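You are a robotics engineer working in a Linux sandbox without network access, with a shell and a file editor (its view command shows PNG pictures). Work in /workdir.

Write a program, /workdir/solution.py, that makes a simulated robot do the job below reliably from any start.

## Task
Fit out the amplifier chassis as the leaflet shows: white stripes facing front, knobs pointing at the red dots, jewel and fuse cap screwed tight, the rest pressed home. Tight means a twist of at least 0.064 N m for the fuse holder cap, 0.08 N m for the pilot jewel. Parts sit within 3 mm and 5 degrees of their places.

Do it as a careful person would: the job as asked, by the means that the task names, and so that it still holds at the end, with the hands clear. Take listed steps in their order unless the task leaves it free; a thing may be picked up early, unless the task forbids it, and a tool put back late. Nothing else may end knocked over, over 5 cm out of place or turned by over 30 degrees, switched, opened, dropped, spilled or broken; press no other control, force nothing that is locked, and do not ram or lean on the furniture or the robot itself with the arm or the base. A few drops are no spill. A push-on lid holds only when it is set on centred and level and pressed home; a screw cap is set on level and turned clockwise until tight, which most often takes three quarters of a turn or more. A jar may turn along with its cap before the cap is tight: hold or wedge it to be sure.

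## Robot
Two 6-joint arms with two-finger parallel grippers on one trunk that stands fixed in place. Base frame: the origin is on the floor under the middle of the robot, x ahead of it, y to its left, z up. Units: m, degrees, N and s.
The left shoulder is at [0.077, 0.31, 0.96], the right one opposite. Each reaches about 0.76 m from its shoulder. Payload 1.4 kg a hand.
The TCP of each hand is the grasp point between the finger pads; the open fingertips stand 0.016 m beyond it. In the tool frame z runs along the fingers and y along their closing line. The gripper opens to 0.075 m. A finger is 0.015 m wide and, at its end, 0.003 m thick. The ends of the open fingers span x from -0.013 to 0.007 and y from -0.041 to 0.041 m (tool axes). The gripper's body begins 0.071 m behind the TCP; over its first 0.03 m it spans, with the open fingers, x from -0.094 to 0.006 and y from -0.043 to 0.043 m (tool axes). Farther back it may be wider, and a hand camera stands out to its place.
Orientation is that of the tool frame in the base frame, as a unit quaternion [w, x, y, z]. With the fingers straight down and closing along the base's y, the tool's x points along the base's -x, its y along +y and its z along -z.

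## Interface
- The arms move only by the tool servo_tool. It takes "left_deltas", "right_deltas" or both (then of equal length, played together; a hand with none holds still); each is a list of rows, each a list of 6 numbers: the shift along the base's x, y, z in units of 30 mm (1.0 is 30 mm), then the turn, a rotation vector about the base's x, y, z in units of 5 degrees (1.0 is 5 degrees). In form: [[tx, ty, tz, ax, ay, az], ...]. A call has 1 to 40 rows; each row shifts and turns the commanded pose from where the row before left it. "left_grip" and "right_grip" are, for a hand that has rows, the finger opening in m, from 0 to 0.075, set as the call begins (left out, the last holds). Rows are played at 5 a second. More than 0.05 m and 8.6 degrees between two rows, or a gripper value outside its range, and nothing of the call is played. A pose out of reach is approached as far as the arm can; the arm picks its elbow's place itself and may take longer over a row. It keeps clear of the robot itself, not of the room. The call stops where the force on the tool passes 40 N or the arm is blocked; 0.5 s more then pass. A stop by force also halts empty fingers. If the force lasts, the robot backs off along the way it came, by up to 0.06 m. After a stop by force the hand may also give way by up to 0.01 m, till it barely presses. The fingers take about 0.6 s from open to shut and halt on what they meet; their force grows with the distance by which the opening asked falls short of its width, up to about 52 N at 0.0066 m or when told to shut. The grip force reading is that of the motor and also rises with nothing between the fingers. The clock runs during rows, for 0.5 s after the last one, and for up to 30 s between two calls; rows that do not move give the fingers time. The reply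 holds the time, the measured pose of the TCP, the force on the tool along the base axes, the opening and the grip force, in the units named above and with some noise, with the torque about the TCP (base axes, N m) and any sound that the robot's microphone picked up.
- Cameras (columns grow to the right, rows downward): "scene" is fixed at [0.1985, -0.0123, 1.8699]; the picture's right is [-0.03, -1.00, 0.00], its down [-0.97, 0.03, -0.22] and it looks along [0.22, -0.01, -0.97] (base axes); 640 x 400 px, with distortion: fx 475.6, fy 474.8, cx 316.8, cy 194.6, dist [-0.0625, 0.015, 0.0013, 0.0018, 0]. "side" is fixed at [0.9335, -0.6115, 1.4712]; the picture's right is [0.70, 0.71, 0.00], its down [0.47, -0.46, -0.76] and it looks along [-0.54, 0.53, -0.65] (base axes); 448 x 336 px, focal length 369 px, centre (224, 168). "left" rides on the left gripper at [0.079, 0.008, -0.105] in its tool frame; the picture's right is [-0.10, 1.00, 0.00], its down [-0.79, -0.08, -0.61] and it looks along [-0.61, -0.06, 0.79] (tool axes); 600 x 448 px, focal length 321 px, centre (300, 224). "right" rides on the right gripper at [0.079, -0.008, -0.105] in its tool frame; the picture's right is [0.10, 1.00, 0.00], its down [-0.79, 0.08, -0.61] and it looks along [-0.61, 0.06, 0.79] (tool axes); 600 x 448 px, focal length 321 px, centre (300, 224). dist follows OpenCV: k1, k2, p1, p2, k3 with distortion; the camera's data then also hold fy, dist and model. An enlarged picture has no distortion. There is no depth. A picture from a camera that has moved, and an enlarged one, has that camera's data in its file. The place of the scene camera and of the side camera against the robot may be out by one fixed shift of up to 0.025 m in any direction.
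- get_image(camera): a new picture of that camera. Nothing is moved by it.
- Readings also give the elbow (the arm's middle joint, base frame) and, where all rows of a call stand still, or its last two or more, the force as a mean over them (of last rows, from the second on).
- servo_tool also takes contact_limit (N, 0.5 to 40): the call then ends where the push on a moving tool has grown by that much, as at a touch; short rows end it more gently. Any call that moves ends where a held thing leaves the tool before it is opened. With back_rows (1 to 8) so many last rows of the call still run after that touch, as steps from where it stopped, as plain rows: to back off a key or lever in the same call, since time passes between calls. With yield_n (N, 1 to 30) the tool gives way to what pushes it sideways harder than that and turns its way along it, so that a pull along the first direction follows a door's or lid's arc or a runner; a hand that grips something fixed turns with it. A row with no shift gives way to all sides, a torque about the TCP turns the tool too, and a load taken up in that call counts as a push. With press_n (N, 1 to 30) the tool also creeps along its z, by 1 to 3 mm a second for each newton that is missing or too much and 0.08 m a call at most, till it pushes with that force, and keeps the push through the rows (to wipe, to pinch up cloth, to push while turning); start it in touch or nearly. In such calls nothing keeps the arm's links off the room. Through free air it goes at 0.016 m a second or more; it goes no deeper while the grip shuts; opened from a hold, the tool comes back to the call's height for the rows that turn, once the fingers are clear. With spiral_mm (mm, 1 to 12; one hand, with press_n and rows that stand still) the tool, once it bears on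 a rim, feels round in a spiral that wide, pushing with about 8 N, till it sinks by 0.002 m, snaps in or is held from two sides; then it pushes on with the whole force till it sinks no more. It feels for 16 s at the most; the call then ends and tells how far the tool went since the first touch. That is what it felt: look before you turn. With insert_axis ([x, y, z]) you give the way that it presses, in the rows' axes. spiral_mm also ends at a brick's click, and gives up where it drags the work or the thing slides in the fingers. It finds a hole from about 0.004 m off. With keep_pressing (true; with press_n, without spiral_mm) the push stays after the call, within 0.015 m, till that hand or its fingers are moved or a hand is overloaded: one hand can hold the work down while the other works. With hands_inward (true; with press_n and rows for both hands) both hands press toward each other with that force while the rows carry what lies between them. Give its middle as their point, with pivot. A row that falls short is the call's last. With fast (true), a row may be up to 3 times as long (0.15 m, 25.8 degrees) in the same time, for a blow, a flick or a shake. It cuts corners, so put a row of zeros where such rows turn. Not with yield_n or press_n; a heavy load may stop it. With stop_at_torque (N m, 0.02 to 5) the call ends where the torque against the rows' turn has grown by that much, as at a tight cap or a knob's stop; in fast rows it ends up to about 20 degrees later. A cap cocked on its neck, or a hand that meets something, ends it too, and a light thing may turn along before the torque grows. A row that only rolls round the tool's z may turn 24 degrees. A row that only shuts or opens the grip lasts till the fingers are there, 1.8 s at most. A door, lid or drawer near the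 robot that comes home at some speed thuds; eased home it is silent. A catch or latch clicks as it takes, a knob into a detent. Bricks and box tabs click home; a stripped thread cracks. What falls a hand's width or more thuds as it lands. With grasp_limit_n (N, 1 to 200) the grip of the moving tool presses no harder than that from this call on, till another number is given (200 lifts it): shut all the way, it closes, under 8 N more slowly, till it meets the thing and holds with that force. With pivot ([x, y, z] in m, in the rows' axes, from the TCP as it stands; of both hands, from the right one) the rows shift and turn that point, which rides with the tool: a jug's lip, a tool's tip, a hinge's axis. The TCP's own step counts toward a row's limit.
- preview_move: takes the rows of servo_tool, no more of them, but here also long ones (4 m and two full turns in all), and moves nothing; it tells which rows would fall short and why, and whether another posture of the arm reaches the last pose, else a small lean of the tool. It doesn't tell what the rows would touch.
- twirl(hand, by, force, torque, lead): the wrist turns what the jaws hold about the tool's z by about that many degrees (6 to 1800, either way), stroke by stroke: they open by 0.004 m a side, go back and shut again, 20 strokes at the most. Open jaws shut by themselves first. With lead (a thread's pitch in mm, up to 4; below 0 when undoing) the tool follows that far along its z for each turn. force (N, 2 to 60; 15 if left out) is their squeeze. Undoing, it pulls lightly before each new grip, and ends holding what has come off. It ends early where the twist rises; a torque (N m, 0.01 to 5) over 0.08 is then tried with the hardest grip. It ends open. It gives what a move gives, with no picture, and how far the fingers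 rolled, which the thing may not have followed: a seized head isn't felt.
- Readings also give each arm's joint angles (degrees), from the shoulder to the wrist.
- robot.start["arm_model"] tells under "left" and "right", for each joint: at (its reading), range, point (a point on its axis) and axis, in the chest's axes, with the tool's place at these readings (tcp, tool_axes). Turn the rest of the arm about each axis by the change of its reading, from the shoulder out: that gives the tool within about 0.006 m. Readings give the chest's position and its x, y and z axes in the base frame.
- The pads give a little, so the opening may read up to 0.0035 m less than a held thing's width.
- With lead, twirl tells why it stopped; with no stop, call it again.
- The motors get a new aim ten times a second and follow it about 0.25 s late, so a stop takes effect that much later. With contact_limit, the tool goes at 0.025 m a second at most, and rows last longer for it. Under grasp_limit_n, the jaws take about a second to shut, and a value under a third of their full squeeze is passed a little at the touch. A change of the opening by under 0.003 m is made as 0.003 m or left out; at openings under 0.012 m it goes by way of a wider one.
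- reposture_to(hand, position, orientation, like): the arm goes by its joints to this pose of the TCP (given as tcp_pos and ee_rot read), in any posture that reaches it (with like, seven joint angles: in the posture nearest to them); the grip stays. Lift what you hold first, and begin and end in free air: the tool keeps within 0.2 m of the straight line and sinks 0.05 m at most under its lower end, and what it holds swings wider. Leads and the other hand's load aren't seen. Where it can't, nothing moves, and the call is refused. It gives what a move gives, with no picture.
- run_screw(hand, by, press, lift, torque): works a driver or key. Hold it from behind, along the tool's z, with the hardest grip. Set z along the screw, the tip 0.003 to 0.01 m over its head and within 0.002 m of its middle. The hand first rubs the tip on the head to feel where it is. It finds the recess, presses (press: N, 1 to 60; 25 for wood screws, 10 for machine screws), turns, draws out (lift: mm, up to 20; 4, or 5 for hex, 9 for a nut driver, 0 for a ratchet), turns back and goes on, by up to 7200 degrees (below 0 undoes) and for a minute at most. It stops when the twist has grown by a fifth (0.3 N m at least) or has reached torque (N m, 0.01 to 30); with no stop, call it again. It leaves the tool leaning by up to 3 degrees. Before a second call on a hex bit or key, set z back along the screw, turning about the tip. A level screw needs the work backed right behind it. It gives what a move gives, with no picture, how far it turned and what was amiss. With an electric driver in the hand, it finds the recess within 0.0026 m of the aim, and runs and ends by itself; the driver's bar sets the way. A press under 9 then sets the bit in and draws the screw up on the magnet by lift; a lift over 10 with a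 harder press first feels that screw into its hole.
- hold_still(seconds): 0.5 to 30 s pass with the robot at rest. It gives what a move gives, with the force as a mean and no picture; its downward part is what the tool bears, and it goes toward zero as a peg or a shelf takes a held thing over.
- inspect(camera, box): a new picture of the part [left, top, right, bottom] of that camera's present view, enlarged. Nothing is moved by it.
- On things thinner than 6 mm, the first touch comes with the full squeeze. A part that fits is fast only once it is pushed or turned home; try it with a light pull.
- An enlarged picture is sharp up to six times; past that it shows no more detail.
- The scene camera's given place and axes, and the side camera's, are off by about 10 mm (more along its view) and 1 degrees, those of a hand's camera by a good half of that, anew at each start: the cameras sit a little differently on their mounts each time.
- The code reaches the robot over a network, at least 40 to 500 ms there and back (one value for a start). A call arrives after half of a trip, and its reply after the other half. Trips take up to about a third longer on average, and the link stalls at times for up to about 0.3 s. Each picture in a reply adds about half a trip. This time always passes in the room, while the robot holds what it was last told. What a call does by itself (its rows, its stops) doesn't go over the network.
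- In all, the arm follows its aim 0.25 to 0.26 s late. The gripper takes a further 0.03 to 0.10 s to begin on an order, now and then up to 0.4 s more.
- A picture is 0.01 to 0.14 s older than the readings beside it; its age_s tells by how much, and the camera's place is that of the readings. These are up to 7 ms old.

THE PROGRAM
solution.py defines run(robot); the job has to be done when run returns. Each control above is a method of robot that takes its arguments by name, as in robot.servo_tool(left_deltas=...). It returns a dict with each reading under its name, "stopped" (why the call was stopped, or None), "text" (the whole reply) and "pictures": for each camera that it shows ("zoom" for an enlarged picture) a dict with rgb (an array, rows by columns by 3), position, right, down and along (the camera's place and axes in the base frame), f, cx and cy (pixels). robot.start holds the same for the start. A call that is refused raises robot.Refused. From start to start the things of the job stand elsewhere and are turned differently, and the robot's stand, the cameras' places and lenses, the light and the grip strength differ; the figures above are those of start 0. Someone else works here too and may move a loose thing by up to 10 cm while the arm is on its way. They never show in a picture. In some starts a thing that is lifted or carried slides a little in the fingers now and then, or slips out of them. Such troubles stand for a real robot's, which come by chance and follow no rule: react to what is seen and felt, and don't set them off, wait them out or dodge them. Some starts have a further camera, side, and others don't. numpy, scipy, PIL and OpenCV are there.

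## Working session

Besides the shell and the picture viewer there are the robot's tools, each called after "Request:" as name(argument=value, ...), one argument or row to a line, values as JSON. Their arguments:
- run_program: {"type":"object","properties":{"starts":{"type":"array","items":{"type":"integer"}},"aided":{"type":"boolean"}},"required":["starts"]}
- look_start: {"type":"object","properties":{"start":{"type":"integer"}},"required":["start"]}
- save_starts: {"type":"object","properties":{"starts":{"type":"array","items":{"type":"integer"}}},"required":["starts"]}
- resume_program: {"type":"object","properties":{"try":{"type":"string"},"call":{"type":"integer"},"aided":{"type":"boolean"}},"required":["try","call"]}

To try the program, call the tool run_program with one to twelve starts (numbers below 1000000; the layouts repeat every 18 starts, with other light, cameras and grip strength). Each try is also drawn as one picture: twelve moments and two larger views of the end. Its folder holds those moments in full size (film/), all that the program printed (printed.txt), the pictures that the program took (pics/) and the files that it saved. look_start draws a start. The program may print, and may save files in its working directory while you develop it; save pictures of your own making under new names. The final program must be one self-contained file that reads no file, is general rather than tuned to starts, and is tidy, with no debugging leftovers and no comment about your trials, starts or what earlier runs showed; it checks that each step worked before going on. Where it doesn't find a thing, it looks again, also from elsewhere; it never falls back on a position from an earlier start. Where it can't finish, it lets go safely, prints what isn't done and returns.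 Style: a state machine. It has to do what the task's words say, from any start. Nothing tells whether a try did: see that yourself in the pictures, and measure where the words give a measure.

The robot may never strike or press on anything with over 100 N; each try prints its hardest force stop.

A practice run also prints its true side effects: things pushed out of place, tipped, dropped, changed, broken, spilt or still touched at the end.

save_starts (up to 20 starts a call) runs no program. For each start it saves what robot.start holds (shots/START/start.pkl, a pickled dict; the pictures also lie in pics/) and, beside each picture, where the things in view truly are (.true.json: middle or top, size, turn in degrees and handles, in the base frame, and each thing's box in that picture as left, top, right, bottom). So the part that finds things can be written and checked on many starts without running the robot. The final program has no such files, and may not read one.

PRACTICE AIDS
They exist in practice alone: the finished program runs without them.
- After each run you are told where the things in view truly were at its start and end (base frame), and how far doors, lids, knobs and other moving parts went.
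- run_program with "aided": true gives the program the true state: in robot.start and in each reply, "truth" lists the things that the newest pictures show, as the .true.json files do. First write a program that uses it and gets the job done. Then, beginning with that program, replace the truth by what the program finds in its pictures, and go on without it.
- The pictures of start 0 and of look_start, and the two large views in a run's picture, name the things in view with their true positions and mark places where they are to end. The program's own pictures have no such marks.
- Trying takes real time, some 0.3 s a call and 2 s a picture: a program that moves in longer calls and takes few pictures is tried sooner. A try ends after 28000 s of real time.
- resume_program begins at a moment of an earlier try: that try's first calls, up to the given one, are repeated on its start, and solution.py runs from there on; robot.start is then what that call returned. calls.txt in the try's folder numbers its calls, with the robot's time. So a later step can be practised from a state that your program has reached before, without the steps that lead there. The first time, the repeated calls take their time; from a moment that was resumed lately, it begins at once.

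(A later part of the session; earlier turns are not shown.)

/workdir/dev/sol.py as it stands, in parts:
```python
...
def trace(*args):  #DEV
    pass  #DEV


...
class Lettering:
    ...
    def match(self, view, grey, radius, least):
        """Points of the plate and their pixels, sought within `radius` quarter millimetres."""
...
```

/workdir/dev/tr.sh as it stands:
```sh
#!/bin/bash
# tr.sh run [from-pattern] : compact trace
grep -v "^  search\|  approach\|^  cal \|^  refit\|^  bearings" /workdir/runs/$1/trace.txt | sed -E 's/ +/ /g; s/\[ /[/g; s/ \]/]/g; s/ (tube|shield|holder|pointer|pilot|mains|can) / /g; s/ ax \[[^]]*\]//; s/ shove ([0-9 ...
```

Request:
run_program(
  starts=[36,39,41,46,50,53],
  aided=true,
)

```text
start 36: the program ran to its end; ended at 1417 s after 895 calls; force stops 0; side effects: none; picture: runs/030_start36/film.png
truly, at the start (base frame, m): mains fuse middle [0.463, -0.195, 0.761], turned -90.0 degrees; rectifier tube middle [0.415, 0.473, 0.758], turned -171.0 degrees; power tube middle [0.681, 0.33, 0.755], turned -14.0 degrees; power tube middle [0.503, 0.31, 0.791], turned -90.0 degrees; preamp tube middle [0.413, 0.415, 0.779], turned -90.0 degrees; preamp tube middle [0.339, 0.452, 0.75], turned 62.0 degrees; preamp tube middle [0.636, 0.457, 0.75], turned 100.0 degrees; tube shield middle [0.597, -0.23, 0.77], turned -65.0 degrees; tube shield middle [0.695, -0.286, 0.754], turned 127.0 degrees; tube shield middle [0.472, -0.409, 0.754], turned 22.0 degrees; can capacitor middle [0.503, 0.4, 0.786], turned -90.0 degrees; pilot bulb middle [0.463, -0.275, 0.76], turned -90.0 degrees; fuse holder cap middle [0.388, -0.233, 0.766], turned 76.0 degrees; pilot jewel middle [0.403, -0.3, 0.772], turned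 -90.0 degrees; pointer knob middle [0.525, -0.195, 0.765], turned -90.0 degrees; pointer knob middle [0.525, -0.255, 0.765], turned -90.0 degrees
truly, at the end (base frame, m): rectifier tube middle [0.645, 0.1, 0.854], turned -92.0 degrees; power tube middle [0.645, -0.024, 0.844], turned -90.0 degrees; power tube middle [0.645, 0.038, 0.844], turned -91.0 degrees; preamp tube middle [0.583, 0.07, 0.829], turned -83.0 degrees; preamp tube middle [0.583, 0.007, 0.829], turned 157.0 degrees; preamp tube middle [0.583, -0.056, 0.829], turned -149.0 degrees; tube shield middle [0.583, 0.07, 0.83], turned -96.0 degrees; tube shield middle [0.413, -0.049, 0.771], turned -170.0 degrees; tube shield middle [0.583, 0.007, 0.83], turned 46.0 degrees; can capacitor middle [0.503, 0.4, 0.786], turned -90.0 degrees; pilot bulb middle [0.463, -0.275, 0.76], turned -90.0 degrees; fuse holder cap middle [0.388, -0.233, 0.766], turned 76.0 degrees; pilot jewel middle [0.403, -0.3, 0.772], turned -90.0 degrees; pointer knob middle [0.525, -0.195, 0.765], turned -90.0 degrees; pointer knob middle [0.525, -0.255, 0.765], turned -90.0 degrees; pointer knob middle [0.525, -0.315, 0.765], turned -90.0 degrees
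Not done: tube shield, pilot bulb, mains fuse, can capacitor, pilot jewel, fuse holder cap, pointer knob, pointer knob, pointer knob

start 39: the program ran to its end; ended at 754 s after 595 calls; force stops 0; side effects: none; picture: runs/030_start39/film.png
truly, at the start (base frame, m): mains fuse middle [0.463, -0.095, 0.761], turned -90.0 degrees; rectifier tube middle [0.512, 0.578, 0.758], turned 173.0 degrees; power tube middle [0.693, 0.427, 0.755], turned -90.0 degrees; power tube middle [0.503, 0.41, 0.791], turned -90.0 degrees; preamp tube middle [0.336, 0.547, 0.75], turned -123.0 degrees; preamp tube middle [0.413, 0.455, 0.779], turned -90.0 degrees; preamp tube middle [0.339, 0.383, 0.75], turned -90.0 degrees; tube shield middle [0.62, -0.046, 0.753], turned 93.0 degrees; tube shield middle [0.605, -0.132, 0.769], turned 90.0 degrees; tube shield middle [0.635, -0.215, 0.769], turned -58.0 degrees; can capacitor middle [0.503, 0.5, 0.786], turned -90.0 degrees; pilot bulb middle [0.463, -0.175, 0.76], turned -90.0 degrees; fuse holder cap middle [0.387, -0.115, 0.766], turned -67.0 degrees; pilot jewel middle [0.405, -0.185, 0.767], turned -107.0 degrees; pointer knob middle [0.525, -0.095, 0.765], turned -90.0 degrees; pointer knob middle [0.525, -0.155, 0.765], turned -90.0 degrees
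truly, at the end (base frame, m): mains fuse middle [0.463, -0.095, 0.761], turned -90.0 degrees; rectifier tube middle [0.645, 0.2, 0.854], turned -94.0 degrees; power tube middle [0.693, 0.427, 0.755], turned -90.0 degrees; power tube middle [0.503, 0.41, 0.791], turned -90.0 degrees; preamp tube middle [0.336, 0.547, 0.75], turned -123.0 degrees; preamp tube middle [0.413, 0.455, 0.779], turned -90.0 degrees; preamp tube middle [0.339, 0.383, 0.75], turned -90.0 degrees; tube shield middle [0.62, -0.046, 0.753], turned 93.0 degrees; tube shield middle [0.605, -0.132, 0.769], turned 90.0 degrees; tube shield middle [0.635, -0.215, 0.769], turned -58.0 degrees; can capacitor middle [0.503, 0.5, 0.786], turned -90.0 degrees; pilot bulb middle [0.463, -0.175, 0.76], turned -90.0 degrees; fuse holder cap middle [0.387, -0.115, 0.766], turned -67.0 degrees; pilot jewel middle [0.405, -0.185, 0.767], turned -107.0 degrees; pointer knob middle [0.525, -0.095, 0.765], turned -90.0 degrees; pointer knob middle [0.525, -0.155, 0.765], turned -90.0 degrees
Not done: rectifier tube, power tube, power tube, preamp tube, preamp tube, preamp tube, tube shield, tube shield, tube shield, pilot bulb, mains fuse, can capacitor, pilot jewel, fuse holder cap, pointer knob, pointer knob, pointer knob

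start 41: the program ran to its end; ended at 1823 s after 1185 calls; force stops 0; side effects: none; picture: runs/030_start41/film.png
truly, at the start (base frame, m): mains fuse middle [0.463, -0.195, 0.761], turned -90.0 degrees; rectifier tube middle [0.583, 0.4, 0.801], turned -90.0 degrees; power tube middle [0.583, 0.31, 0.791], turned -90.0 degrees; power tube middle [0.503, 0.31, 0.791], turned -90.0 degrees; preamp tube middle [0.575, 0.479, 0.75], turned 130.0 degrees; preamp tube middle [0.332, 0.346, 0.75], turned -91.0 degrees; preamp tube middle [0.447, 0.478, 0.75], turned 139.0 degrees; tube shield middle [0.652, -0.201, 0.762], turned 74.0 degrees; tube shield middle [0.585, -0.228, 0.77], turned -68.0 degrees; tube shield middle [0.601, -0.384, 0.754], turned 1.0 degrees; can capacitor middle [0.503, 0.4, 0.786], turned -90.0 degrees; pilot bulb middle [0.463, -0.275, 0.76], turned -90.0 degrees; fuse holder cap middle [0.422, -0.205, 0.766], turned 18.0 degrees; pilot jewel middle [0.403, -0.3, 0.772], turned -90.0 degrees; pointer knob middle [0.525, -0.195, 0.765], turned -90.0 degrees; pointer knob middle [0.513, -0.262, 0.765], turned 127.0 degrees
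truly, at the end (base frame, m): rectifier tube middle [0.645, 0.1, 0.854], turned -89.0 degrees; power tube middle [0.645, -0.024, 0.844], turned -89.0 degrees; power tube middle [0.645, 0.038, 0.844], turned -91.0 degrees; preamp tube middle [0.583, -0.056, 0.829], turned -164.0 degrees; preamp tube middle [0.583, 0.07, 0.829], turned 170.0 degrees; preamp tube middle [0.583, 0.007, 0.829], turned -74.0 degrees; tube shield middle [0.583, 0.07, 0.83], turned -132.0 degrees; tube shield middle [0.583, -0.056, 0.83], turned 105.0 degrees; tube shield middle [0.583, 0.007, 0.83], turned 154.0 degrees; can capacitor middle [0.573, 0.175, 0.839], turned -91.0 degrees; fuse holder cap middle [0.517, 0.2, 0.812], turned 64.0 degrees; pilot jewel middle [0.523, 0.125, 0.818], turned -116.0 degrees; pointer knob middle [0.525, -0.024, 0.81], turned -91.0 degrees; pointer knob middle [0.525, -0.086, 0.81], turned -91.0 degrees; pointer knob middle [0.525, 0.038, 0.81], turned -90.0 degrees
The chassis is fitted out.

start 46: the program ran to its end; ended at 2157 s after 1087 calls; force stops 0; side effects: none; picture: runs/030_start46/film.png
truly, at the start (base frame, m): mains fuse middle [0.463, -0.195, 0.761], turned -90.0 degrees; rectifier tube middle [0.611, 0.515, 0.759], turned 77.0 degrees; power tube middle [0.656, 0.267, 0.755], turned -55.0 degrees; power tube middle [0.503, 0.31, 0.791], turned -90.0 degrees; preamp tube middle [0.339, 0.358, 0.75], turned -90.0 degrees; preamp tube middle [0.469, 0.482, 0.75], turned -130.0 degrees; preamp tube middle [0.369, 0.462, 0.75], turned 179.0 degrees; tube shield middle [0.682, -0.169, 0.754], turned -116.0 degrees; tube shield middle [0.603, -0.148, 0.754], turned 92.0 degrees; tube shield middle [0.58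, -0.335, 0.769], turned 137.0 degrees; can capacitor middle [0.503, 0.4, 0.786], turned -90.0 degrees; pilot bulb middle [0.463, -0.275, 0.76], turned -90.0 degrees; fuse holder cap middle [0.384, -0.215, 0.766], turned -27.0 degrees; pilot jewel middle [0.407, -0.314, 0.768], turned 36.0 degrees; pointer knob middle [0.525, -0.195, 0.765], turned -90.0 degrees; pointer knob middle [0.525, -0.255, 0.765], turned -90.0 degrees
truly, at the end (base frame, m): rectifier tube middle [0.645, 0.1, 0.854], turned -90.0 degrees; power tube middle [0.645, -0.024, 0.844], turned -92.0 degrees; power tube middle [0.645, 0.038, 0.844], turned -91.0 degrees; preamp tube middle [0.583, -0.056, 0.829], turned 162.0 degrees; preamp tube middle [0.583, 0.07, 0.829], turned -54.0 degrees; preamp tube middle [0.583, 0.007, 0.829], turned -135.0 degrees; tube shield middle [0.583, 0.069, 0.83], turned 78.0 degrees; tube shield middle [0.377, -0.051, 0.771], turned 24.0 degrees; tube shield middle [0.583, 0.007, 0.83], turned -128.0 degrees; can capacitor middle [0.503, 0.4, 0.786], turned -90.0 degrees; pilot bulb middle [0.462, -0.276, 0.76], turned -90.0 degrees; fuse holder cap middle [0.383, -0.216, 0.766], turned -27.0 degrees; pilot jewel middle [0.406, -0.315, 0.768], turned 37.0 degrees; pointer knob middle [0.525, -0.196, 0.765], turned -90.0 degrees; pointer knob middle [0.525, -0.256, 0.765], turned -90.0 degrees; pointer knob middle [0.524, -0.316, 0.765], turned -90.0 degrees
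Not done: tube shield, pilot bulb, mains fuse, can capacitor, pilot jewel, fuse holder cap, pointer knob, pointer knob, pointer knob

start 50: the program ran to its end; ended at 1269 s after 872 calls; force stops 0; side effects: none; picture: runs/030_start50/film.png
truly, at the start (base frame, m): mains fuse middle [0.463, -0.195, 0.761], turned -90.0 degrees; rectifier tube middle [0.395, 0.481, 0.758], turned -10.0 degrees; power tube middle [0.648, 0.305, 0.755], turned 165.0 degrees; power tube middle [0.483, 0.297, 0.791], turned -90.0 degrees; preamp tube middle [0.573, 0.464, 0.75], turned 179.0 degrees; preamp tube middle [0.394, 0.342, 0.779], turned -90.0 degrees; preamp tube middle [0.393, 0.282, 0.779], turned -90.0 degrees; tube shield middle [0.652, -0.255, 0.753], turned -30.0 degrees; tube shield middle [0.595, -0.208, 0.77], turned 103.0 degrees; tube shield middle [0.637, -0.333, 0.768], turned -77.0 degrees; can capacitor middle [0.484, 0.387, 0.786], turned -90.0 degrees; pilot bulb middle [0.463, -0.275, 0.76], turned -90.0 degrees; fuse holder cap middle [0.403, -0.215, 0.766], turned -90.0 degrees; pilot jewel middle [0.403, -0.3, 0.772], turned -90.0 degrees; pointer knob middle [0.525, -0.195, 0.765], turned -90.0 degrees; pointer knob middle [0.525, -0.255, 0.765], turned -90.0 degrees
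truly, at the end (base frame, m): rectifier tube middle [0.645, 0.1, 0.854], turned -91.0 degrees; power tube middle [0.645, 0.038, 0.844], turned -89.0 degrees; power tube middle [0.645, -0.024, 0.844], turned -86.0 degrees; preamp tube middle [0.573, 0.464, 0.75], turned 179.0 degrees; preamp tube middle [0.394, 0.342, 0.779], turned -90.0 degrees; preamp tube middle [0.393, 0.282, 0.779], turned -90.0 degrees; tube shield middle [0.652, -0.255, 0.753], turned -30.0 degrees; tube shield middle [0.595, -0.208, 0.77], turned 103.0 degrees; tube shield middle [0.637, -0.333, 0.768], turned -77.0 degrees; can capacitor middle [0.484, 0.387, 0.786], turned -90.0 degrees; pilot bulb middle [0.463, -0.275, 0.76], turned -90.0 degrees; fuse holder cap middle [0.403, -0.215, 0.766], turned -90.0 degrees; pilot jewel middle [0.403, -0.3, 0.772], turned -90.0 degrees; pointer knob middle [0.525, -0.195, 0.765], turned -90.0 degrees; pointer knob middle [0.525, -0.255, 0.765], turned -90.0 degrees; pointer knob middle [0.525, -0.315, 0.765], turned -90.0 degrees
Not done: power tube, preamp tube, preamp tube, preamp tube, tube shield, tube shield, tube shield, pilot bulb, mains fuse, can capacitor, pilot jewel, fuse holder cap, pointer knob, pointer knob, pointer knob

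start 53: the program ran to its end; ended at 2549 s after 1705 calls; force stops 2, the hardest at 40 N; side effects: none; picture: runs/030_start53/film.png
truly, at the start (base frame, m): rectifier tube middle [0.6, 0.386, 0.758], turned -25.0 degrees; power tube middle [0.666, 0.196, 0.756], turned 80.0 degrees; power tube middle [0.503, 0.21, 0.791], turned -90.0 degrees; preamp tube middle [0.496, 0.363, 0.75], turned 166.0 degrees; preamp tube middle [0.332, 0.187, 0.75], turned 168.0 degrees; preamp tube middle [0.375, 0.372, 0.75], turned 93.0 degrees; tube shield middle [0.678, -0.265, 0.754], turned -140.0 degrees; tube shield middle [0.572, -0.326, 0.77], turned -96.0 degrees; tube shield middle [0.384, -0.559, 0.754], turned -108.0 degrees; can capacitor middle [0.503, 0.3, 0.786], turned -90.0 degrees; fuse holder cap middle [0.382, -0.312, 0.766], turned 124.0 degrees; pilot jewel middle [0.395, -0.397, 0.772], turned -94.0 degrees; pointer knob middle [0.524, -0.3, 0.765], turned -94.0 degrees; pointer knob middle [0.52, -0.36, 0.765], turned -94.0 degrees; pointer knob middle [0.516, -0.42, 0.765], turned -94.0 degrees; tube board middle [0.488, 0.255, 0.749], turned -90.0 degrees
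truly, at the end (base frame, m): rectifier tube middle [0.645, 0.0, 0.854], turned -90.0 degrees; power tube middle [0.645, -0.124, 0.844], turned -90.0 degrees; power tube middle [0.645, -0.062, 0.844], turned -86.0 degrees; preamp tube middle [0.583, -0.156, 0.829], turned -157.0 degrees; preamp tube middle [0.583, -0.03, 0.829], turned 165.0 degrees; preamp tube middle [0.583, -0.093, 0.829], turned -85.0 degrees; tube shield middle [0.583, -0.156, 0.83], turned 92.0 degrees; tube shield middle [0.583, -0.03, 0.83], turned 135.0 degrees; tube shield middle [0.583, -0.093, 0.83], turned 10.0 degrees; can capacitor middle [0.572, 0.075, 0.839], turned -91.0 degrees; fuse holder cap middle [0.517, 0.1, 0.812], turned 106.0 degrees; pilot jewel middle [0.523, 0.025, 0.818], turned -105.0 degrees; pointer knob middle [0.525, -0.186, 0.81], turned -91.0 degrees; pointer knob middle [0.525, -0.062, 0.81], turned -90.0 degrees; pointer knob middle [0.525, -0.124, 0.81], turned -91.0 degrees
The chassis is fitted out.
```

```bash
cd /workdir; for s in 39 50; do echo "=== $s"; dev/tr.sh 030_start$s | grep -n "" | sed -n '1,400p' > /tmp/t$s.txt; wc -l /tmp/t$s.txt; done; grep -v "rubbed\|sink\|pressed\|shove" /tmp/t39.txt | head -75 | cut -c1-140
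```

```text
=== 39
333 /tmp/t39.txt
=== 50
400 /tmp/t50.txt
1:== calibrate rectifier #0 t=0
2:== survey rectifier #54 t=92
3: drift 60 [[-0.0, -0.1], [-0.0, -0.2]]
4:== choose rectifier #62 t=92
5: seen rectifier [-72.3 427.4 -39.5] e0.39 c0.74 s0.98 moved [0. 0.2 -0.2] 1d ERR [0.7 -0.6 0.5] tilt 89/90 yaw 173.0
6:plan rectifier [-72. 427. -39.] left slant 100 tool [-6. 0. 21.] roll -0.00 start 0.19 total 3.10 via [-210. -150. -40.] [-0.9 -0.5 0.]
7:== pick rectifier #63 t=92
8: seen rectifier [-73.4 429.2 -39.4] e0.32 c0.62 s1.00 moved [-1.2 1.7 -0.2] 3d ERR [-0.4 1.2 0.6] tilt 90/90 yaw 173.0
9: grip 31.1 of 31.6 off [-1.3 -1.5 -1. -0.1 0.4 0.1]
10:== put_down rectifier #73 t=126
11:== survey rectifier #81 t=140
12: drift 61 [[-0.0, -0.1], [-0.0, -0.2]]
13:== choose rectifier #91 t=147
14: seen rectifier [-209.1 -154.8 -38.4] e0.43 c0.69 s1.00 moved [-0. 0.1 0.] 1d ERR [-0.1 0.2 0.6] tilt 92/90 yaw -59.0
15:plan rectifier [-209. -155. -38.] left slant 49 tool [-1. 0. 84.] roll 0.00 start 0.10 total 0.59 direct
16:== pick rectifier #92 t=147
17: seen rectifier [-210.2 -154.1 -39.] e0.28 c0.54 s1.00 moved [-0.5 0.1 0.4] 1d ERR [-1.2 0.9 0.] tilt 90/90 yaw -59.0
18: grip 35.3 of 36.8 off [-0.3 1.3 -2.2 0.2 0. 0.]
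19:== seat rectifier #102 t=169
20: held rectifier [54.1 50.4 86.8] e0.24 c0.70 s0.99 moved [-1.3 0.2 0.9] 2d ERR [0.1 -1.6 0.8] tilt 2/2 yaw 159.0
22: felt [-1.5 -0.1 5.1]
24: held rectifier [60.1 49.6 56.5] e0.23 c0.77 s0.99 moved [-0.1 -0.1 0.] 1d ERR [0.1 -0.4 -0.5] tilt 0/1 yaw 160.0
25:== inspect rectifier #117 t=199
26: seated rectifier [59.7 49.7 57.5] e0.27 c0.75 s0.99 moved [-0.3 -0.3 1.] 0d ERR [-0.3 -0.3 0.5] tilt 0/0 yaw 159.0
27: stripe 0.10 at -40.2
28: angle 140.0
29:== fasten rectifier #120 t=200
30: stroke -100 of -140 left slant 42 [0. 1. 59.]
31: grip 36.1 of 36.8 off [0.6 0.2 -0.2 -0.1 -0.1 -0.3]
32: twist left 0.0
33:== inspect rectifier #131 t=222
34: seated rectifier [59.9 49.8 57.5] e0.19 c0.81 s0.94 moved [-0.1 -0.2 1.] 0d ERR [-0.1 -0.2 0.5] tilt 0/0 yaw 59.0
35: stripe 0.06 at -32.8
36: angle 140.0
37:== fasten rectifier #134 t=225
38: stroke -100 of -140 left slant 42 [0. 1. 59.]
39: grip 35.3 of 36.8 off [0.8 1. -0.4 -0.1 0.2 0.]
40: twist left 0.2
41:== inspect rectifier #145 t=243
42: seated rectifier [59.8 49.8 57.8] e0.21 c0.72 s0.95 moved [-0.2 -0.2 1.3] 0d ERR [-0.2 -0.2 0.8] tilt 0/0 yaw -41.0
43: stripe 0.61 at 59.8
44: angle 52.9
45:== fasten rectifier #148 t=246
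46: stroke -53 of -53 left slant 35 [-0. 0. 59.]
47: grip 36.1 of 36.8 off [0.9 -0.2 0.4 0. -0.2 -0.2]
48: twist left -0.2
50: >>> # 156 ['heard: snap']
52:== inspect rectifier #158 t=262
53: seated rectifier [59.7 49.5 56.5] e0.24 c0.78 s0.99 moved [-0.3 -0.5 -0.1] 0d ERR [-0.3 -0.5 0.5] tilt 0/0 yaw -94.0
54: stripe 1.58 at -4.2
55: angle -3.6
56:== fasten rectifier #161 t=265
57: stroke 4 of 4 left slant 35 [-1. 0. 59.]
58: grip 35.3 of 36.8 off [0.6 0.2 -3. 0.1 -0. 0.3]
59: twist left 3.1
60: twist left 3.0
61: twist left 2.3
62:== inspect rectifier #174 t=281
63: seated rectifier [59.8 49.9 56.] e0.27 c0.80 s0.99 moved [-0.2 -0.1 0.] 0d ERR [-0.2 -0.1 0.] tilt 0/0 yaw -94.0
64: stripe 1.52 at -0.2
65: angle -3.9
66:== fasten rectifier #177 t=283
67: stroke 8 of 8 left slant 35 [-1. 0. 59.]
68: grip 35.3 of 36.8 off [0.4 -0.5 0.6 -0.1 -0. 0.1]
69: twist left 6.6
70: twist left 1.3
71: twist left -0.6
72:== inspect rectifier #190 t=299
73: seated rectifier [59.6 49. 56.5] e0.27 c0.77 s0.99 moved [-0.4 -1. 0.7] 0d ERR [-0.4 -1. 0.5] tilt 0/0 yaw -94.0
74: stripe 1.49 at 1.2
75: angle -3.4
76:== fasten rectifier #193 t=300
77: stroke 11 of 11 left slant 35 [-1. 0. 59.]
78: grip 49.0 of 36.8 off [-1.3 -0.1 -4.7 -0.1 0.4 -0.2]
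79:!! Trouble the fingers missed the part #200
```

```bash
cd /workdir; sed -n '79,333p' /tmp/t39.txt | grep -v "rubbed\|sink\|pressed\|shove\|seated\|stripe\|drift" | cut -c1-110 | head -70; echo ======; grep -v "rubbed\|sink\|pressed\|shove\|drift\|seated\|stripe\|held\|seen" /tmp/t50.txt | sed -n '55,140p' | cut -c1-110
```

```text
79:!! Trouble the fingers missed the part #200
80:== recover rectifier #200 t=309
81:== survey rectifier #202 t=311
83:== inspect rectifier #212 t=317
86: angle -3.5
87:== fasten rectifier #215 t=325
88: stroke 13 of 13 left slant 35 [-1. -0. 84.]
89: grip 35.8 of 36.8 off [0.9 0.5 -2.2 0. 0.3 -0.1]
90: twist left 4.8
91: twist left 1.5
92: twist left 1.0
93:== inspect rectifier #228 t=342
96: angle -3.6
97:== fasten rectifier #231 t=344
98: stroke 14 of 14 left slant 35 [-1. -0. 84.]
99: grip 35.8 of 36.8 off [-0. 0.8 -2.6 0.1 0.4 0.1]
100: twist left 4.6
101: twist left 1.7
102: twist left 1.1
103:== inspect rectifier #244 t=360
106: angle -3.9
107:== fasten rectifier #247 t=361
108: stroke 14 of 14 left slant 35 [-1. -0. 84.]
109: grip 35.8 of 36.8 off [1.2 0.4 -0.7 -0. -0.6 -0.2]
110: twist left 4.7
111: twist left 1.0
112: twist left 0.6
113:== inspect rectifier #258 t=375
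116: angle -3.7
117:== fasten rectifier #261 t=377
118: stroke 14 of 14 left slant 35 [-1. -0. 84.]
119: grip 35.8 of 36.8 off [-0.1 0. -0.1 0.1 0.2 0.1]
120: twist left 4.4
121: twist left 1.5
122: twist left 1.4
123:== inspect rectifier #272 t=390
126: angle -3.8
127:== fasten rectifier #275 t=392
128: stroke 14 of 14 left slant 35 [-1. -0. 84.]
129: grip 35.8 of 36.8 off [1.5 -0.1 0.3 0.2 -0.3 0.]
130: twist left 4.7
131: twist left 1.7
132: twist left 0.6
133:== inspect rectifier #286 t=406
136: angle -4.0
137:== fasten rectifier #289 t=408
138: stroke 14 of 14 left slant 35 [-1. -0. 84.]
139: grip 35.8 of 36.8 off [0.8 0.2 -0.7 0.1 -0.1 0.1]
140: twist left 4.2
141: twist left 1.7
142: twist left 1.2
143:== inspect rectifier #302 t=424
146: angle -3.9
147:== fasten rectifier #305 t=426
148: stroke 14 of 14 left slant 35 [-1. -0. 84.]
149: grip 35.8 of 36.8 off [0.9 0.4 -2.9 -0.1 0.2 0.1]
150: twist left 4.5
151: twist left 1.9
152: twist left 0.8
153:== inspect rectifier #318 t=441
156: angle -3.7
157:== fasten rectifier #321 t=443
158: stroke 14 of 14 left slant 35 [-1. -0. 84.]
159: grip 35.8 of 36.8 off [1.6 0.8 -1.1 0.3 -0.2 -0.]
160: twist left 4.8
161: twist left 1.8
162: twist left 1.5
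163:== inspect rectifier #333 t=457
166: angle -4.3
167:== fasten rectifier #336 t=459
======
93:plan power [-209. -1. -42.] left slant 49 tool [-5. 0. 70.] roll -0.00 start 0.19 total 0.84 direct
94:== pick power #210 t=361
96: grip 27.9 of 28.4 off [0. -0.5 -1.2 0.2 0.1 -0.3]
97:== seat power #218 t=382
100: felt [-0.9 0.5 3.9]
104:== inspect power #234 t=415
107: angle 140.0
108:== fasten power #237 t=417
109: stroke -70 of -140 right slant 63 [-1. 5. 69.]
110: grip 27.5 of 28.4 off [-0.2 -0.7 0.2 -0.2 0.4 0.1]
111: twist left -0.3
112:== inspect power #248 t=439
115: angle 140.0
116:== fasten power #251 t=441
117: stroke -70 of -140 right slant 63 [-1. 5. 69.]
118: grip 27.5 of 28.4 off [-0. 0.8 -1.6 0. 0.1 -0.]
119: twist left -0.3
120:== inspect power #262 t=460
123: angle 140.0
124:== fasten power #265 t=463
125: stroke -70 of -140 right slant 63 [-1. 5. 69.]
126: grip 28.2 of 28.4 off [0.3 0.4 1. -0.1 -0.4 0.]
127: twist left 0.0
128:== inspect power #274 t=480
131: angle 59.4
132:== fasten power #277 t=482
133: stroke -50 of -59 right slant 56 [-1. 0. 58.]
134: grip 27.9 of 28.4 off [-0.7 0.4 -3.2 -0. 0.1 -0.1]
135: twist left -0.2
136:== inspect power #288 t=500
139: angle 4.3
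140:== fasten power #291 t=502
141: stroke -4 of -4 left slant 49 [-1. 0. 67.]
142: grip 27.5 of 28.4 off [1.2 0.5 0.9 0. -0.2 -0.]
143: twist left -0.2
145: >>> # 303 ['heard: snap']
147:== inspect power #305 t=531
150: angle 1.3
151:== tick_off power #308 t=533
152:== survey power #308 t=533
154:== choose power #316 t=541
156:plan power [-101. 247. -9.] left slant 56 tool [-1. 0. 58.] roll 0.00 start 0.05 total 0.73 direct
157:== pick power #317 t=541
159: grip 27.9 of 28.4 off [-0.7 0.3 -0.1 -0.2 0.3 0.1]
160:== seat power #325 t=560
163: felt [-0.8 0.3 3.6]
166:== inspect power #340 t=590
169: angle -54.0
170:== fasten power #343 t=592
171: stroke 54 of 54 right slant 49 [-0. -1. 49.]
172: grip 27.1 of 28.4 off [1.2 -0.3 0.5 0.1 -0.3 -0.1]
173: twist left 0.2
177: >>> # 354 ['heard: snap']
179:== inspect power #356 t=620
182: angle 3.2
183:== fasten power #359 t=622
184: stroke -3 of -3 right slant 49 [-1. -0. 49.]
185: grip 27.5 of 28.4 off [0.4 0.2 -0.5 -0. 0.2 0.1]
186: twist left -3.0
187: twist left 0.2
188:== inspect power #369 t=637
191: angle 3.3
192:== fasten power #372 t=639
193: stroke -7 of -7 right slant 49 [-1. -0. 49.]
194: grip 28.8 of 28.4 off [-0. -0.4 -2.9 -0.2 0.2 -0.]
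195: twist left -3.9
196: twist left 0.9
197: twist left 1.0
198:== inspect power #385 t=656
201: angle 3.6
202:== fasten power #388 t=658
203: stroke -10 of -10 right slant 49 [-1. -0. 49.]
204: grip 27.7 of 28.4 off [0.5 0.3 -0.5 0.1 -0. 0.2]
205: twist left -2.6
206: twist left -0.3
207:== inspect power #398 t=672
210: angle 3.5
211:== fasten power #401 t=674
212: stroke -14 of -14 right slant 49 [-1. -0. 49.]
213: grip 27.7 of 28.4 off [-0. 0.3 0.9 0.1 -0. 0.1]
214: twist left -2.4
215: twist left -0.3
216:== inspect power #411 t=689
219: angle 3.3
220:== fasten power #414 t=691
221: stroke -13 of -13 right slant 49 [-1. -0. 49.]
```

```bash
cd /workdir; cat > dev/ang.py <<'EOF'
import sys,re,glob
for r in sys.argv[1:]:
  for f in sorted(glob.glob(f'/workdir/runs/{r}*/trace.txt')):
    out=[];cur='';
    for l in open(f):
        m=re.match(r'== (\w+) (.*) #',l)
        if m:
            if m[1]=='seat': cur=m[2].split()[0]+':'
            if m[1]=='tick_off' and cur.split(':')[0] in('rectifier','power','can','pointer'): out.append(cur[:200]); cur=''
        if l.startswith('  seated'): cur+=f' T{(float(l.split()[-1])+90+180)%360-180:.0f}'
        if l.startswith('  angle'): cur+=f'/{l.split()[-1]}'
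        if l.startswith('  stroke'): cur+=f' >{l.split()[1]}'
        if 'snap' in l: cur+=' SNAP'
    print(f.split('/')[-2]); print('\n'.join('   '+o for o in out+[cur[:120]]))
EOF
python3 dev/ang.py 030 026
```

```text
030_start36
   rectifier: T-137/140.0 >-85 T138/140.0 >-85 T53/57.5 >-55 SNAP T-2/-2.3
   power: T19/20.0 >-20 SNAP T-1/-0.2
   power: T-76/140.0 >-85 T-87/140.0 >-100 T172/140.0 >-100 T73/140.0 >-100 T-26/-27.2 >27 SNAP T0/-0.2
   tube: SNAP
030_start39
   rectifier: T-111/140.0 >-100 T149/140.0 >-100 T49/52.9 >-53 SNAP T-4/-3.6 >4 T-4/-3.9 >8 T-4/-3.4 >11 T-4/-3.5 >13 T-4/-
030_start41
   rectifier: T-37/-37.6 >38 SNAP T1/0.6
   power: T13/14.4 >-14 SNAP T-1/-1.3
   power: T-38/-40.5 >40 SNAP T1/1.3
   can: T-97/140.0 >-130 T134/140.0 >-130 T5/6.0 >-6 SNAP T-1/-2.5
   pointer: SNAP T0/0.2
   pointer: SNAP T-1/-0.9
   pointer: >39 SNAP T-1/-2.1
   
030_start46
   rectifier: T105/140.0 >-90 T15/15.2 >-15 SNAP T0/-0.9
   power: T21/23.2 >-23 SNAP T-1/-2.3
   power: T-94/140.0 >-80 T-148/140.0 >-80 T172/140.0 >-80 T97/140.0 >-80 T40/42.3 >-42 SNAP T-2/-2.6
   tube:
030_start50
   rectifier: T-95/140.0 >-85 T-178/140.0 >-85 T98/140.0 >-85 T14/14.9 >-15 SNAP T-1/-0.9
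   power: T-96/140.0 >-70 T-166/140.0 >-70 T123/140.0 >-70 T55/59.4 >-50 T4/4.3 >-4 SNAP T1/1.3
   power: T-50/-54.0 >54 SNAP T4/3.2 >-3 T4/3.3 >-7 T4/3.6 >-10 T4/3.5 >-14 T4/3.3 >-13 T4/3.3 >-13 T4/3.5 >-14 T4/3.5 >-14
030_start53
   rectifier: T-76/140.0 >-80 T-155/140.0 >-80 T126/140.0 >-80 T68/140.0 >-80 T4/4.3 >-4 SNAP T0/0.8
   power: T-35/-38.5 >39 SNAP T4/3.6 >-4 T4/3.3 >-7 T4/2.7
   power: T15/15.1 >-15 SNAP T0/0.6
   can: T-22/-34.7 >35 SNAP T12/13.8 >-14 T-1/-3.1 >3 T2/3.3 >-3 T-1/-2.5
   pointer: SNAP T0/0.2
   pointer: SNAP T-1/-0.1
   pointer: SNAP T-1/-1.3
   
026_start0
   pointer: SNAP T0/0.3
   pointer: SNAP T0/0.1
   pointer: SNAP T1/1.4
   
026_start19
   fuse: >-180 T84/0.0
026_start20
   pointer: SNAP T-1/-1.1
   
026_start22
   pilot: >-170 T30/0.0 >-165 T32/0.0
026_start25
   can: T-24/-24.6 >25 SNAP T0/1.3
   pilot: >-180 T47/0.0
026_start29
   fuse: >-180 T162/0.0
```

```bash
cd /workdir; cat dev/rec.py; grep -n -A2 "seated can" runs/030_start53/trace.txt runs/030_start41/trace.txt | cut -c1-200; python3 dev/rec.py 030_start53 | grep seated | head -30
```

```text
import sys,pickle,os,glob
sys.path.insert(0,'/workdir/dev')
from sol import *
import sol
np.set_printoptions(precision=3,suppress=True,linewidth=170)
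def load(run):
    out=[]
    with open(f'/workdir/runs/{run}/records.pkl','rb') as f:
        while True:
            try: r=pickle.load(f)
            except EOFError: break
            r['run']=run; r['K']=KINDS[r['kind']]
            if 'solids' in r: r['solids']=[Solid(*s) for s in r['solids']]
            out.append(r)
    return out
import functools
@functools.cache
def names(run):
    calls=[int(l.split()[0]) for l in open(f'/workdir/runs/{run}/calls.txt') if 'inspect' in l]
    return dict(zip(calls,sorted(glob.glob(f'/workdir/runs/{run}/pics/*_zoom.png'),key=lambda p:int(os.path.basename(p).split('_')[0]))))
def view_of(r,p):
    t=p['tag']; d=f'/workdir/runs/{r["run"]}/'
    path=d+t if isinstance(t,str) else names(r['run'])[t]
    return View(cv2.imread(path)[...,::-1].copy(),p['focal'],p['centre'],p['pose'])
def pictures(r): return [Picture(view_of(r,p),p['white'],p['balls']) for p in r['pics']]
def draw(view,kind,pose,scale=1,color=(0,255,0),img=None,solids=()):
    if img is None: img=cv2.resize(view.rgb,None,fx=scale,fy=scale,interpolation=cv2.INTER_CUBIC)
    if pose is not None:
        L=Look(Picture(view,np.array([200,200,200.])),kind,pose)
        for u,v in (view.project(carry(pose,L.points))+.5)*scale-.5: cv2.circle(img,(int(round(u)),int(round(v))),1,color,-1)
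    for s in solids:
        pts=s.corners()
        for u,v in (view.project(pts)+.5)*scale-.5:
            if abs(u)<5000 and abs(v)<5000: cv2.circle(img,(int(round(u)),int(round(v))),1,(255,255,0),-1)
    return img
def upright_img(view,img):
    return img[::-1,::-1] if view.pose[2,1]>0 else img
def montage(imgs,cols,w=600,h=448,path='/workdir/dev/v/a.png'):
    rows=(len(imgs)+cols-1)//cols; M=np.zeros((rows*h,cols*w,3),np.uint8)
    for i,im in enumerate(imgs):
        s=min(w/im.shape[1],h/im.shape[0]); im=cv2.resize(np.ascontiguousarray(im),None,fx=s,fy=s,interpolation=cv2.INTER_AREA)
        M[i//cols*h:i//cols*h+im.shape[0],i%cols*w:i%cols*w+im.shape[1]]=im[:h,:w]
    cv2.imwrite(path,M[...,::-1])
if __name__=='__main__':
    run=sys.argv[1]; ns=[int(x) for x in sys.argv[2:]]
    R=load(run)
    if not ns:
        print([(r['name'],r['n']) for r in R if r['name'] in('held','seated','seen')]); sys.exit()
    imgs=[]
    for r in R:
        if r['n'] in ns and r['name']!='refit':
            for p in r['pics']:
                v=view_of(r,p); im=draw(v,r['K'],r['match'] and r['match']['pose'],solids=FITTINGS[2:])
                im=np.ascontiguousarray(upright_img(v,im)); cv2.putText(im,f"{r['name']} {r['n']}",(5,20),0,.6,(255,255,0),2); imgs.append(im)
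    montage(imgs,min(3,len(imgs)))
runs/030_start53/trace.txt:1104:  seated can capacitor [-11.9 124.7  45.7] ax [-0.02  0.02  1.  ] e0.04 c0.58 s0.97 moved [ 0.1 -0.3  3.7] 2d ERR [ 2.1 -1.3 -0.3] tilt 2/3 yaw -112.0
runs/030_start53/trace.txt-1105-  stripe 0.42 at -34.5
runs/030_start53/trace.txt-1106-  angle -34.7
--
runs/030_start53/trace.txt:1125:  seated can capacitor [-11.9 125.4  41.5] ax [-0.06 -0.    1.  ] e0.29 c0.53 s1.00 moved [ 0.1  0.4 -1.8] 3d ERR [1.1 0.4 0.5] tilt 3/2 yaw -78.0
runs/030_start53/trace.txt-1126-  stripe 0.79 at 13.5
runs/030_start53/trace.txt-1127-  angle 13.8
--
runs/030_start53/trace.txt:1139:  seated can capacitor [-11.8 125.1  41.3] ax [-0.06  0.02  1.  ] e0.27 c0.55 s1.00 moved [0.2 0.1 0. ] 4d ERR [1.2 0.1 0.3] tilt 4/2 yaw -91.0
runs/030_start53/trace.txt-1140-  stripe 0.81 at -4.5
runs/030_start53/trace.txt-1141-  angle -3.1
--
runs/030_start53/trace.txt:1153:  seated can capacitor [-11.9 125.6  41.3] ax [-0.06  0.    1.  ] e0.27 c0.62 s1.00 moved [0.1 0.6 0.1] 3d ERR [1.1 0.6 0.3] tilt 3/2 yaw -88.0
runs/030_start53/trace.txt-1154-  stripe 0.83 at 2.5
runs/030_start53/trace.txt-1155-  angle 3.3
--
runs/030_start53/trace.txt:1167:  seated can capacitor [-11.8 124.5  41.4] ax [-0.05  0.02  1.  ] e0.28 c0.54 s1.00 moved [ 0.2 -0.5  0.2] 3d ERR [ 1.2 -0.5  0.4] tilt 3/2 yaw -91.0
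runs/030_start53/trace.txt-1168-  stripe 0.86 at -4.0
runs/030_start53/trace.txt-1169-  angle -2.5
--
runs/030_start41/trace.txt:665:  seated can capacitor [-11.8 124.8  46.8] ax [-0.01 -0.03  1.  ] e0.48 c0.84 s1.00 moved [ 0.2 -0.2  4.8] 2d ERR [ 0.2  0.8 -0.2] tilt 2/1 yaw 173.0
runs/030_start41/trace.txt-666-  stripe 0.19 at -71.0
runs/030_start41/trace.txt-667-  angle 140.0
--
runs/030_start41/trace.txt:679:  seated can capacitor [-11.7 125.5  46.4] ax [-0.03  0.    1.  ] e0.28 c0.91 s0.84 moved [0.3 0.5 2.5] 2d ERR [0.3 0.5 0.4] tilt 2/1 yaw 44.0
runs/030_start41/trace.txt-680-  stripe 0.05 at -11.0
runs/030_start41/trace.txt-681-  angle 140.0
--
runs/030_start41/trace.txt:692:  seated can capacitor [-11.7 125.5  46.4] ax [-0.   -0.01  1.  ] e0.31 c0.76 s0.99 moved [0.3 0.5 2.7] 1d ERR [0.3 0.5 0.4] tilt 1/0 yaw -85.0
runs/030_start41/trace.txt-693-  stripe 1.42 at 6.0
runs/030_start41/trace.txt-694-  angle 6.0
--
runs/030_start41/trace.txt:715:  seated can capacitor [-11.4 124.2  41.4] ax [-0.03 -0.01  1.  ] e0.30 c0.59 s0.98 moved [ 0.6 -0.8 -2.2] 2d ERR [ 0.6 -0.8  0.4] tilt 2/0 yaw -91.0
runs/030_start41/trace.txt-716-  stripe 1.29 at -8.0
runs/030_start41/trace.txt-717-  angle -2.5
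[('seen', 58), ('seen', 60), ('seen', 85), ('seen', 87), ('held', 100), ('held', 108), ('seated', 113), ('seated', 127), ('seated', 140), ('seated', 154), ('seated', 169), ('seated', 185), ('seen', 195), ('seen', 196), ('seen', 198), ('held', 209), ('held', 217), ('seated', 222), ('seated', 239), ('seated', 255), ('seated', 271), ('seen', 282), ('seen', 306), ('seen', 308), ('held', 319), ('held', 327), ('seated', 332), ('seated', 351), ('seen', 361), ('seen', 362), ('seen', 363), ('seen', 365), ('held', 378), ('held', 385), ('seen', 410), ('seen', 435), ('seen', 437), ('held', 450), ('held', 457), ('seen', 474), ('seen', 500), ('seen', 502), ('held', 514), ('held', 522), ('seen', 538), ('seen', 539), ('seen', 540), ('seen', 542), ('held', 555), ('seen', 576), ('seen', 578), ('seen', 580), ('seen', 582), ('seen', 584), ('held', 595), ('held', 609), ('held', 612), ('held', 625), ('held', 628), ('held', 642), ('held', 645), ('held', 658), ('held', 661), ('held', 675), ('held', 678), ('held', 693), ('seen', 715), ('seen', 717), ('seen', 719), ('seen', 730), ('seen', 732), ('held', 743), ('held', 755), ('seen', 771), ('seen', 773), ('seen', 793), ('seen', 795), ('seen', 820), ('seen', 822), ('held', 835), ('held', 850), ('held', 853), ('held', 868), ('held', 871), ('held', 886), ('held', 889), ('held', 904), ('held', 907), ('held', 921), ('held', 924), ('held', 938), ('seen', 960), ('seen', 962), ('seen', 982), ('seen', 984), ('held', 996), ('held', 1012), ('held', 1015), ('held', 1031), ('held', 1034), ('held', 1049), ('seated', 1062), ('seen', 1088), ('seen', 1114), ('seen', 1116), ('held', 1128), ('held', 1140), ('seen', 1164), ('seen', 1166), ('held', 1178), ('held', 1185), ('seen', 1203), ('seen', 1205), ('held', 1216), ('held', 1224), ('held', 1227), ('held', 1236), ('seated',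 1252), ('seen', 1262), ('seen', 1264), ('held', 1275), ('held', 1289), ('held', 1292), ('held', 1306), ('seated', 1324), ('seated', 1342), ('seated', 1355), ('seated', 1370), ('seated', 1383), ('seen', 1393), ('seen', 1395), ('held', 1406), ('held', 1413), ('seated', 1475), ('seen', 1485), ('seen', 1487), ('held', 1500), ('held', 1507), ('seated', 1558), ('seen', 1568), ('seen', 1569), ('seen', 1570), ('seen', 1572), ('held', 1585), ('held', 1593), ('seated', 1600), ('seen', 1613), ('seen', 1631), ('seen', 1633), ('held', 1645), ('held', 1653), ('seated', 1660), ('seen', 1673), ('held', 1684), ('held', 1692), ('seated', 1701)]
```

```bash
cd /workdir; python3 dev/rec.py 030_start53 1324 1342 1355 1370 1383 351
```

```text
(no output)
```

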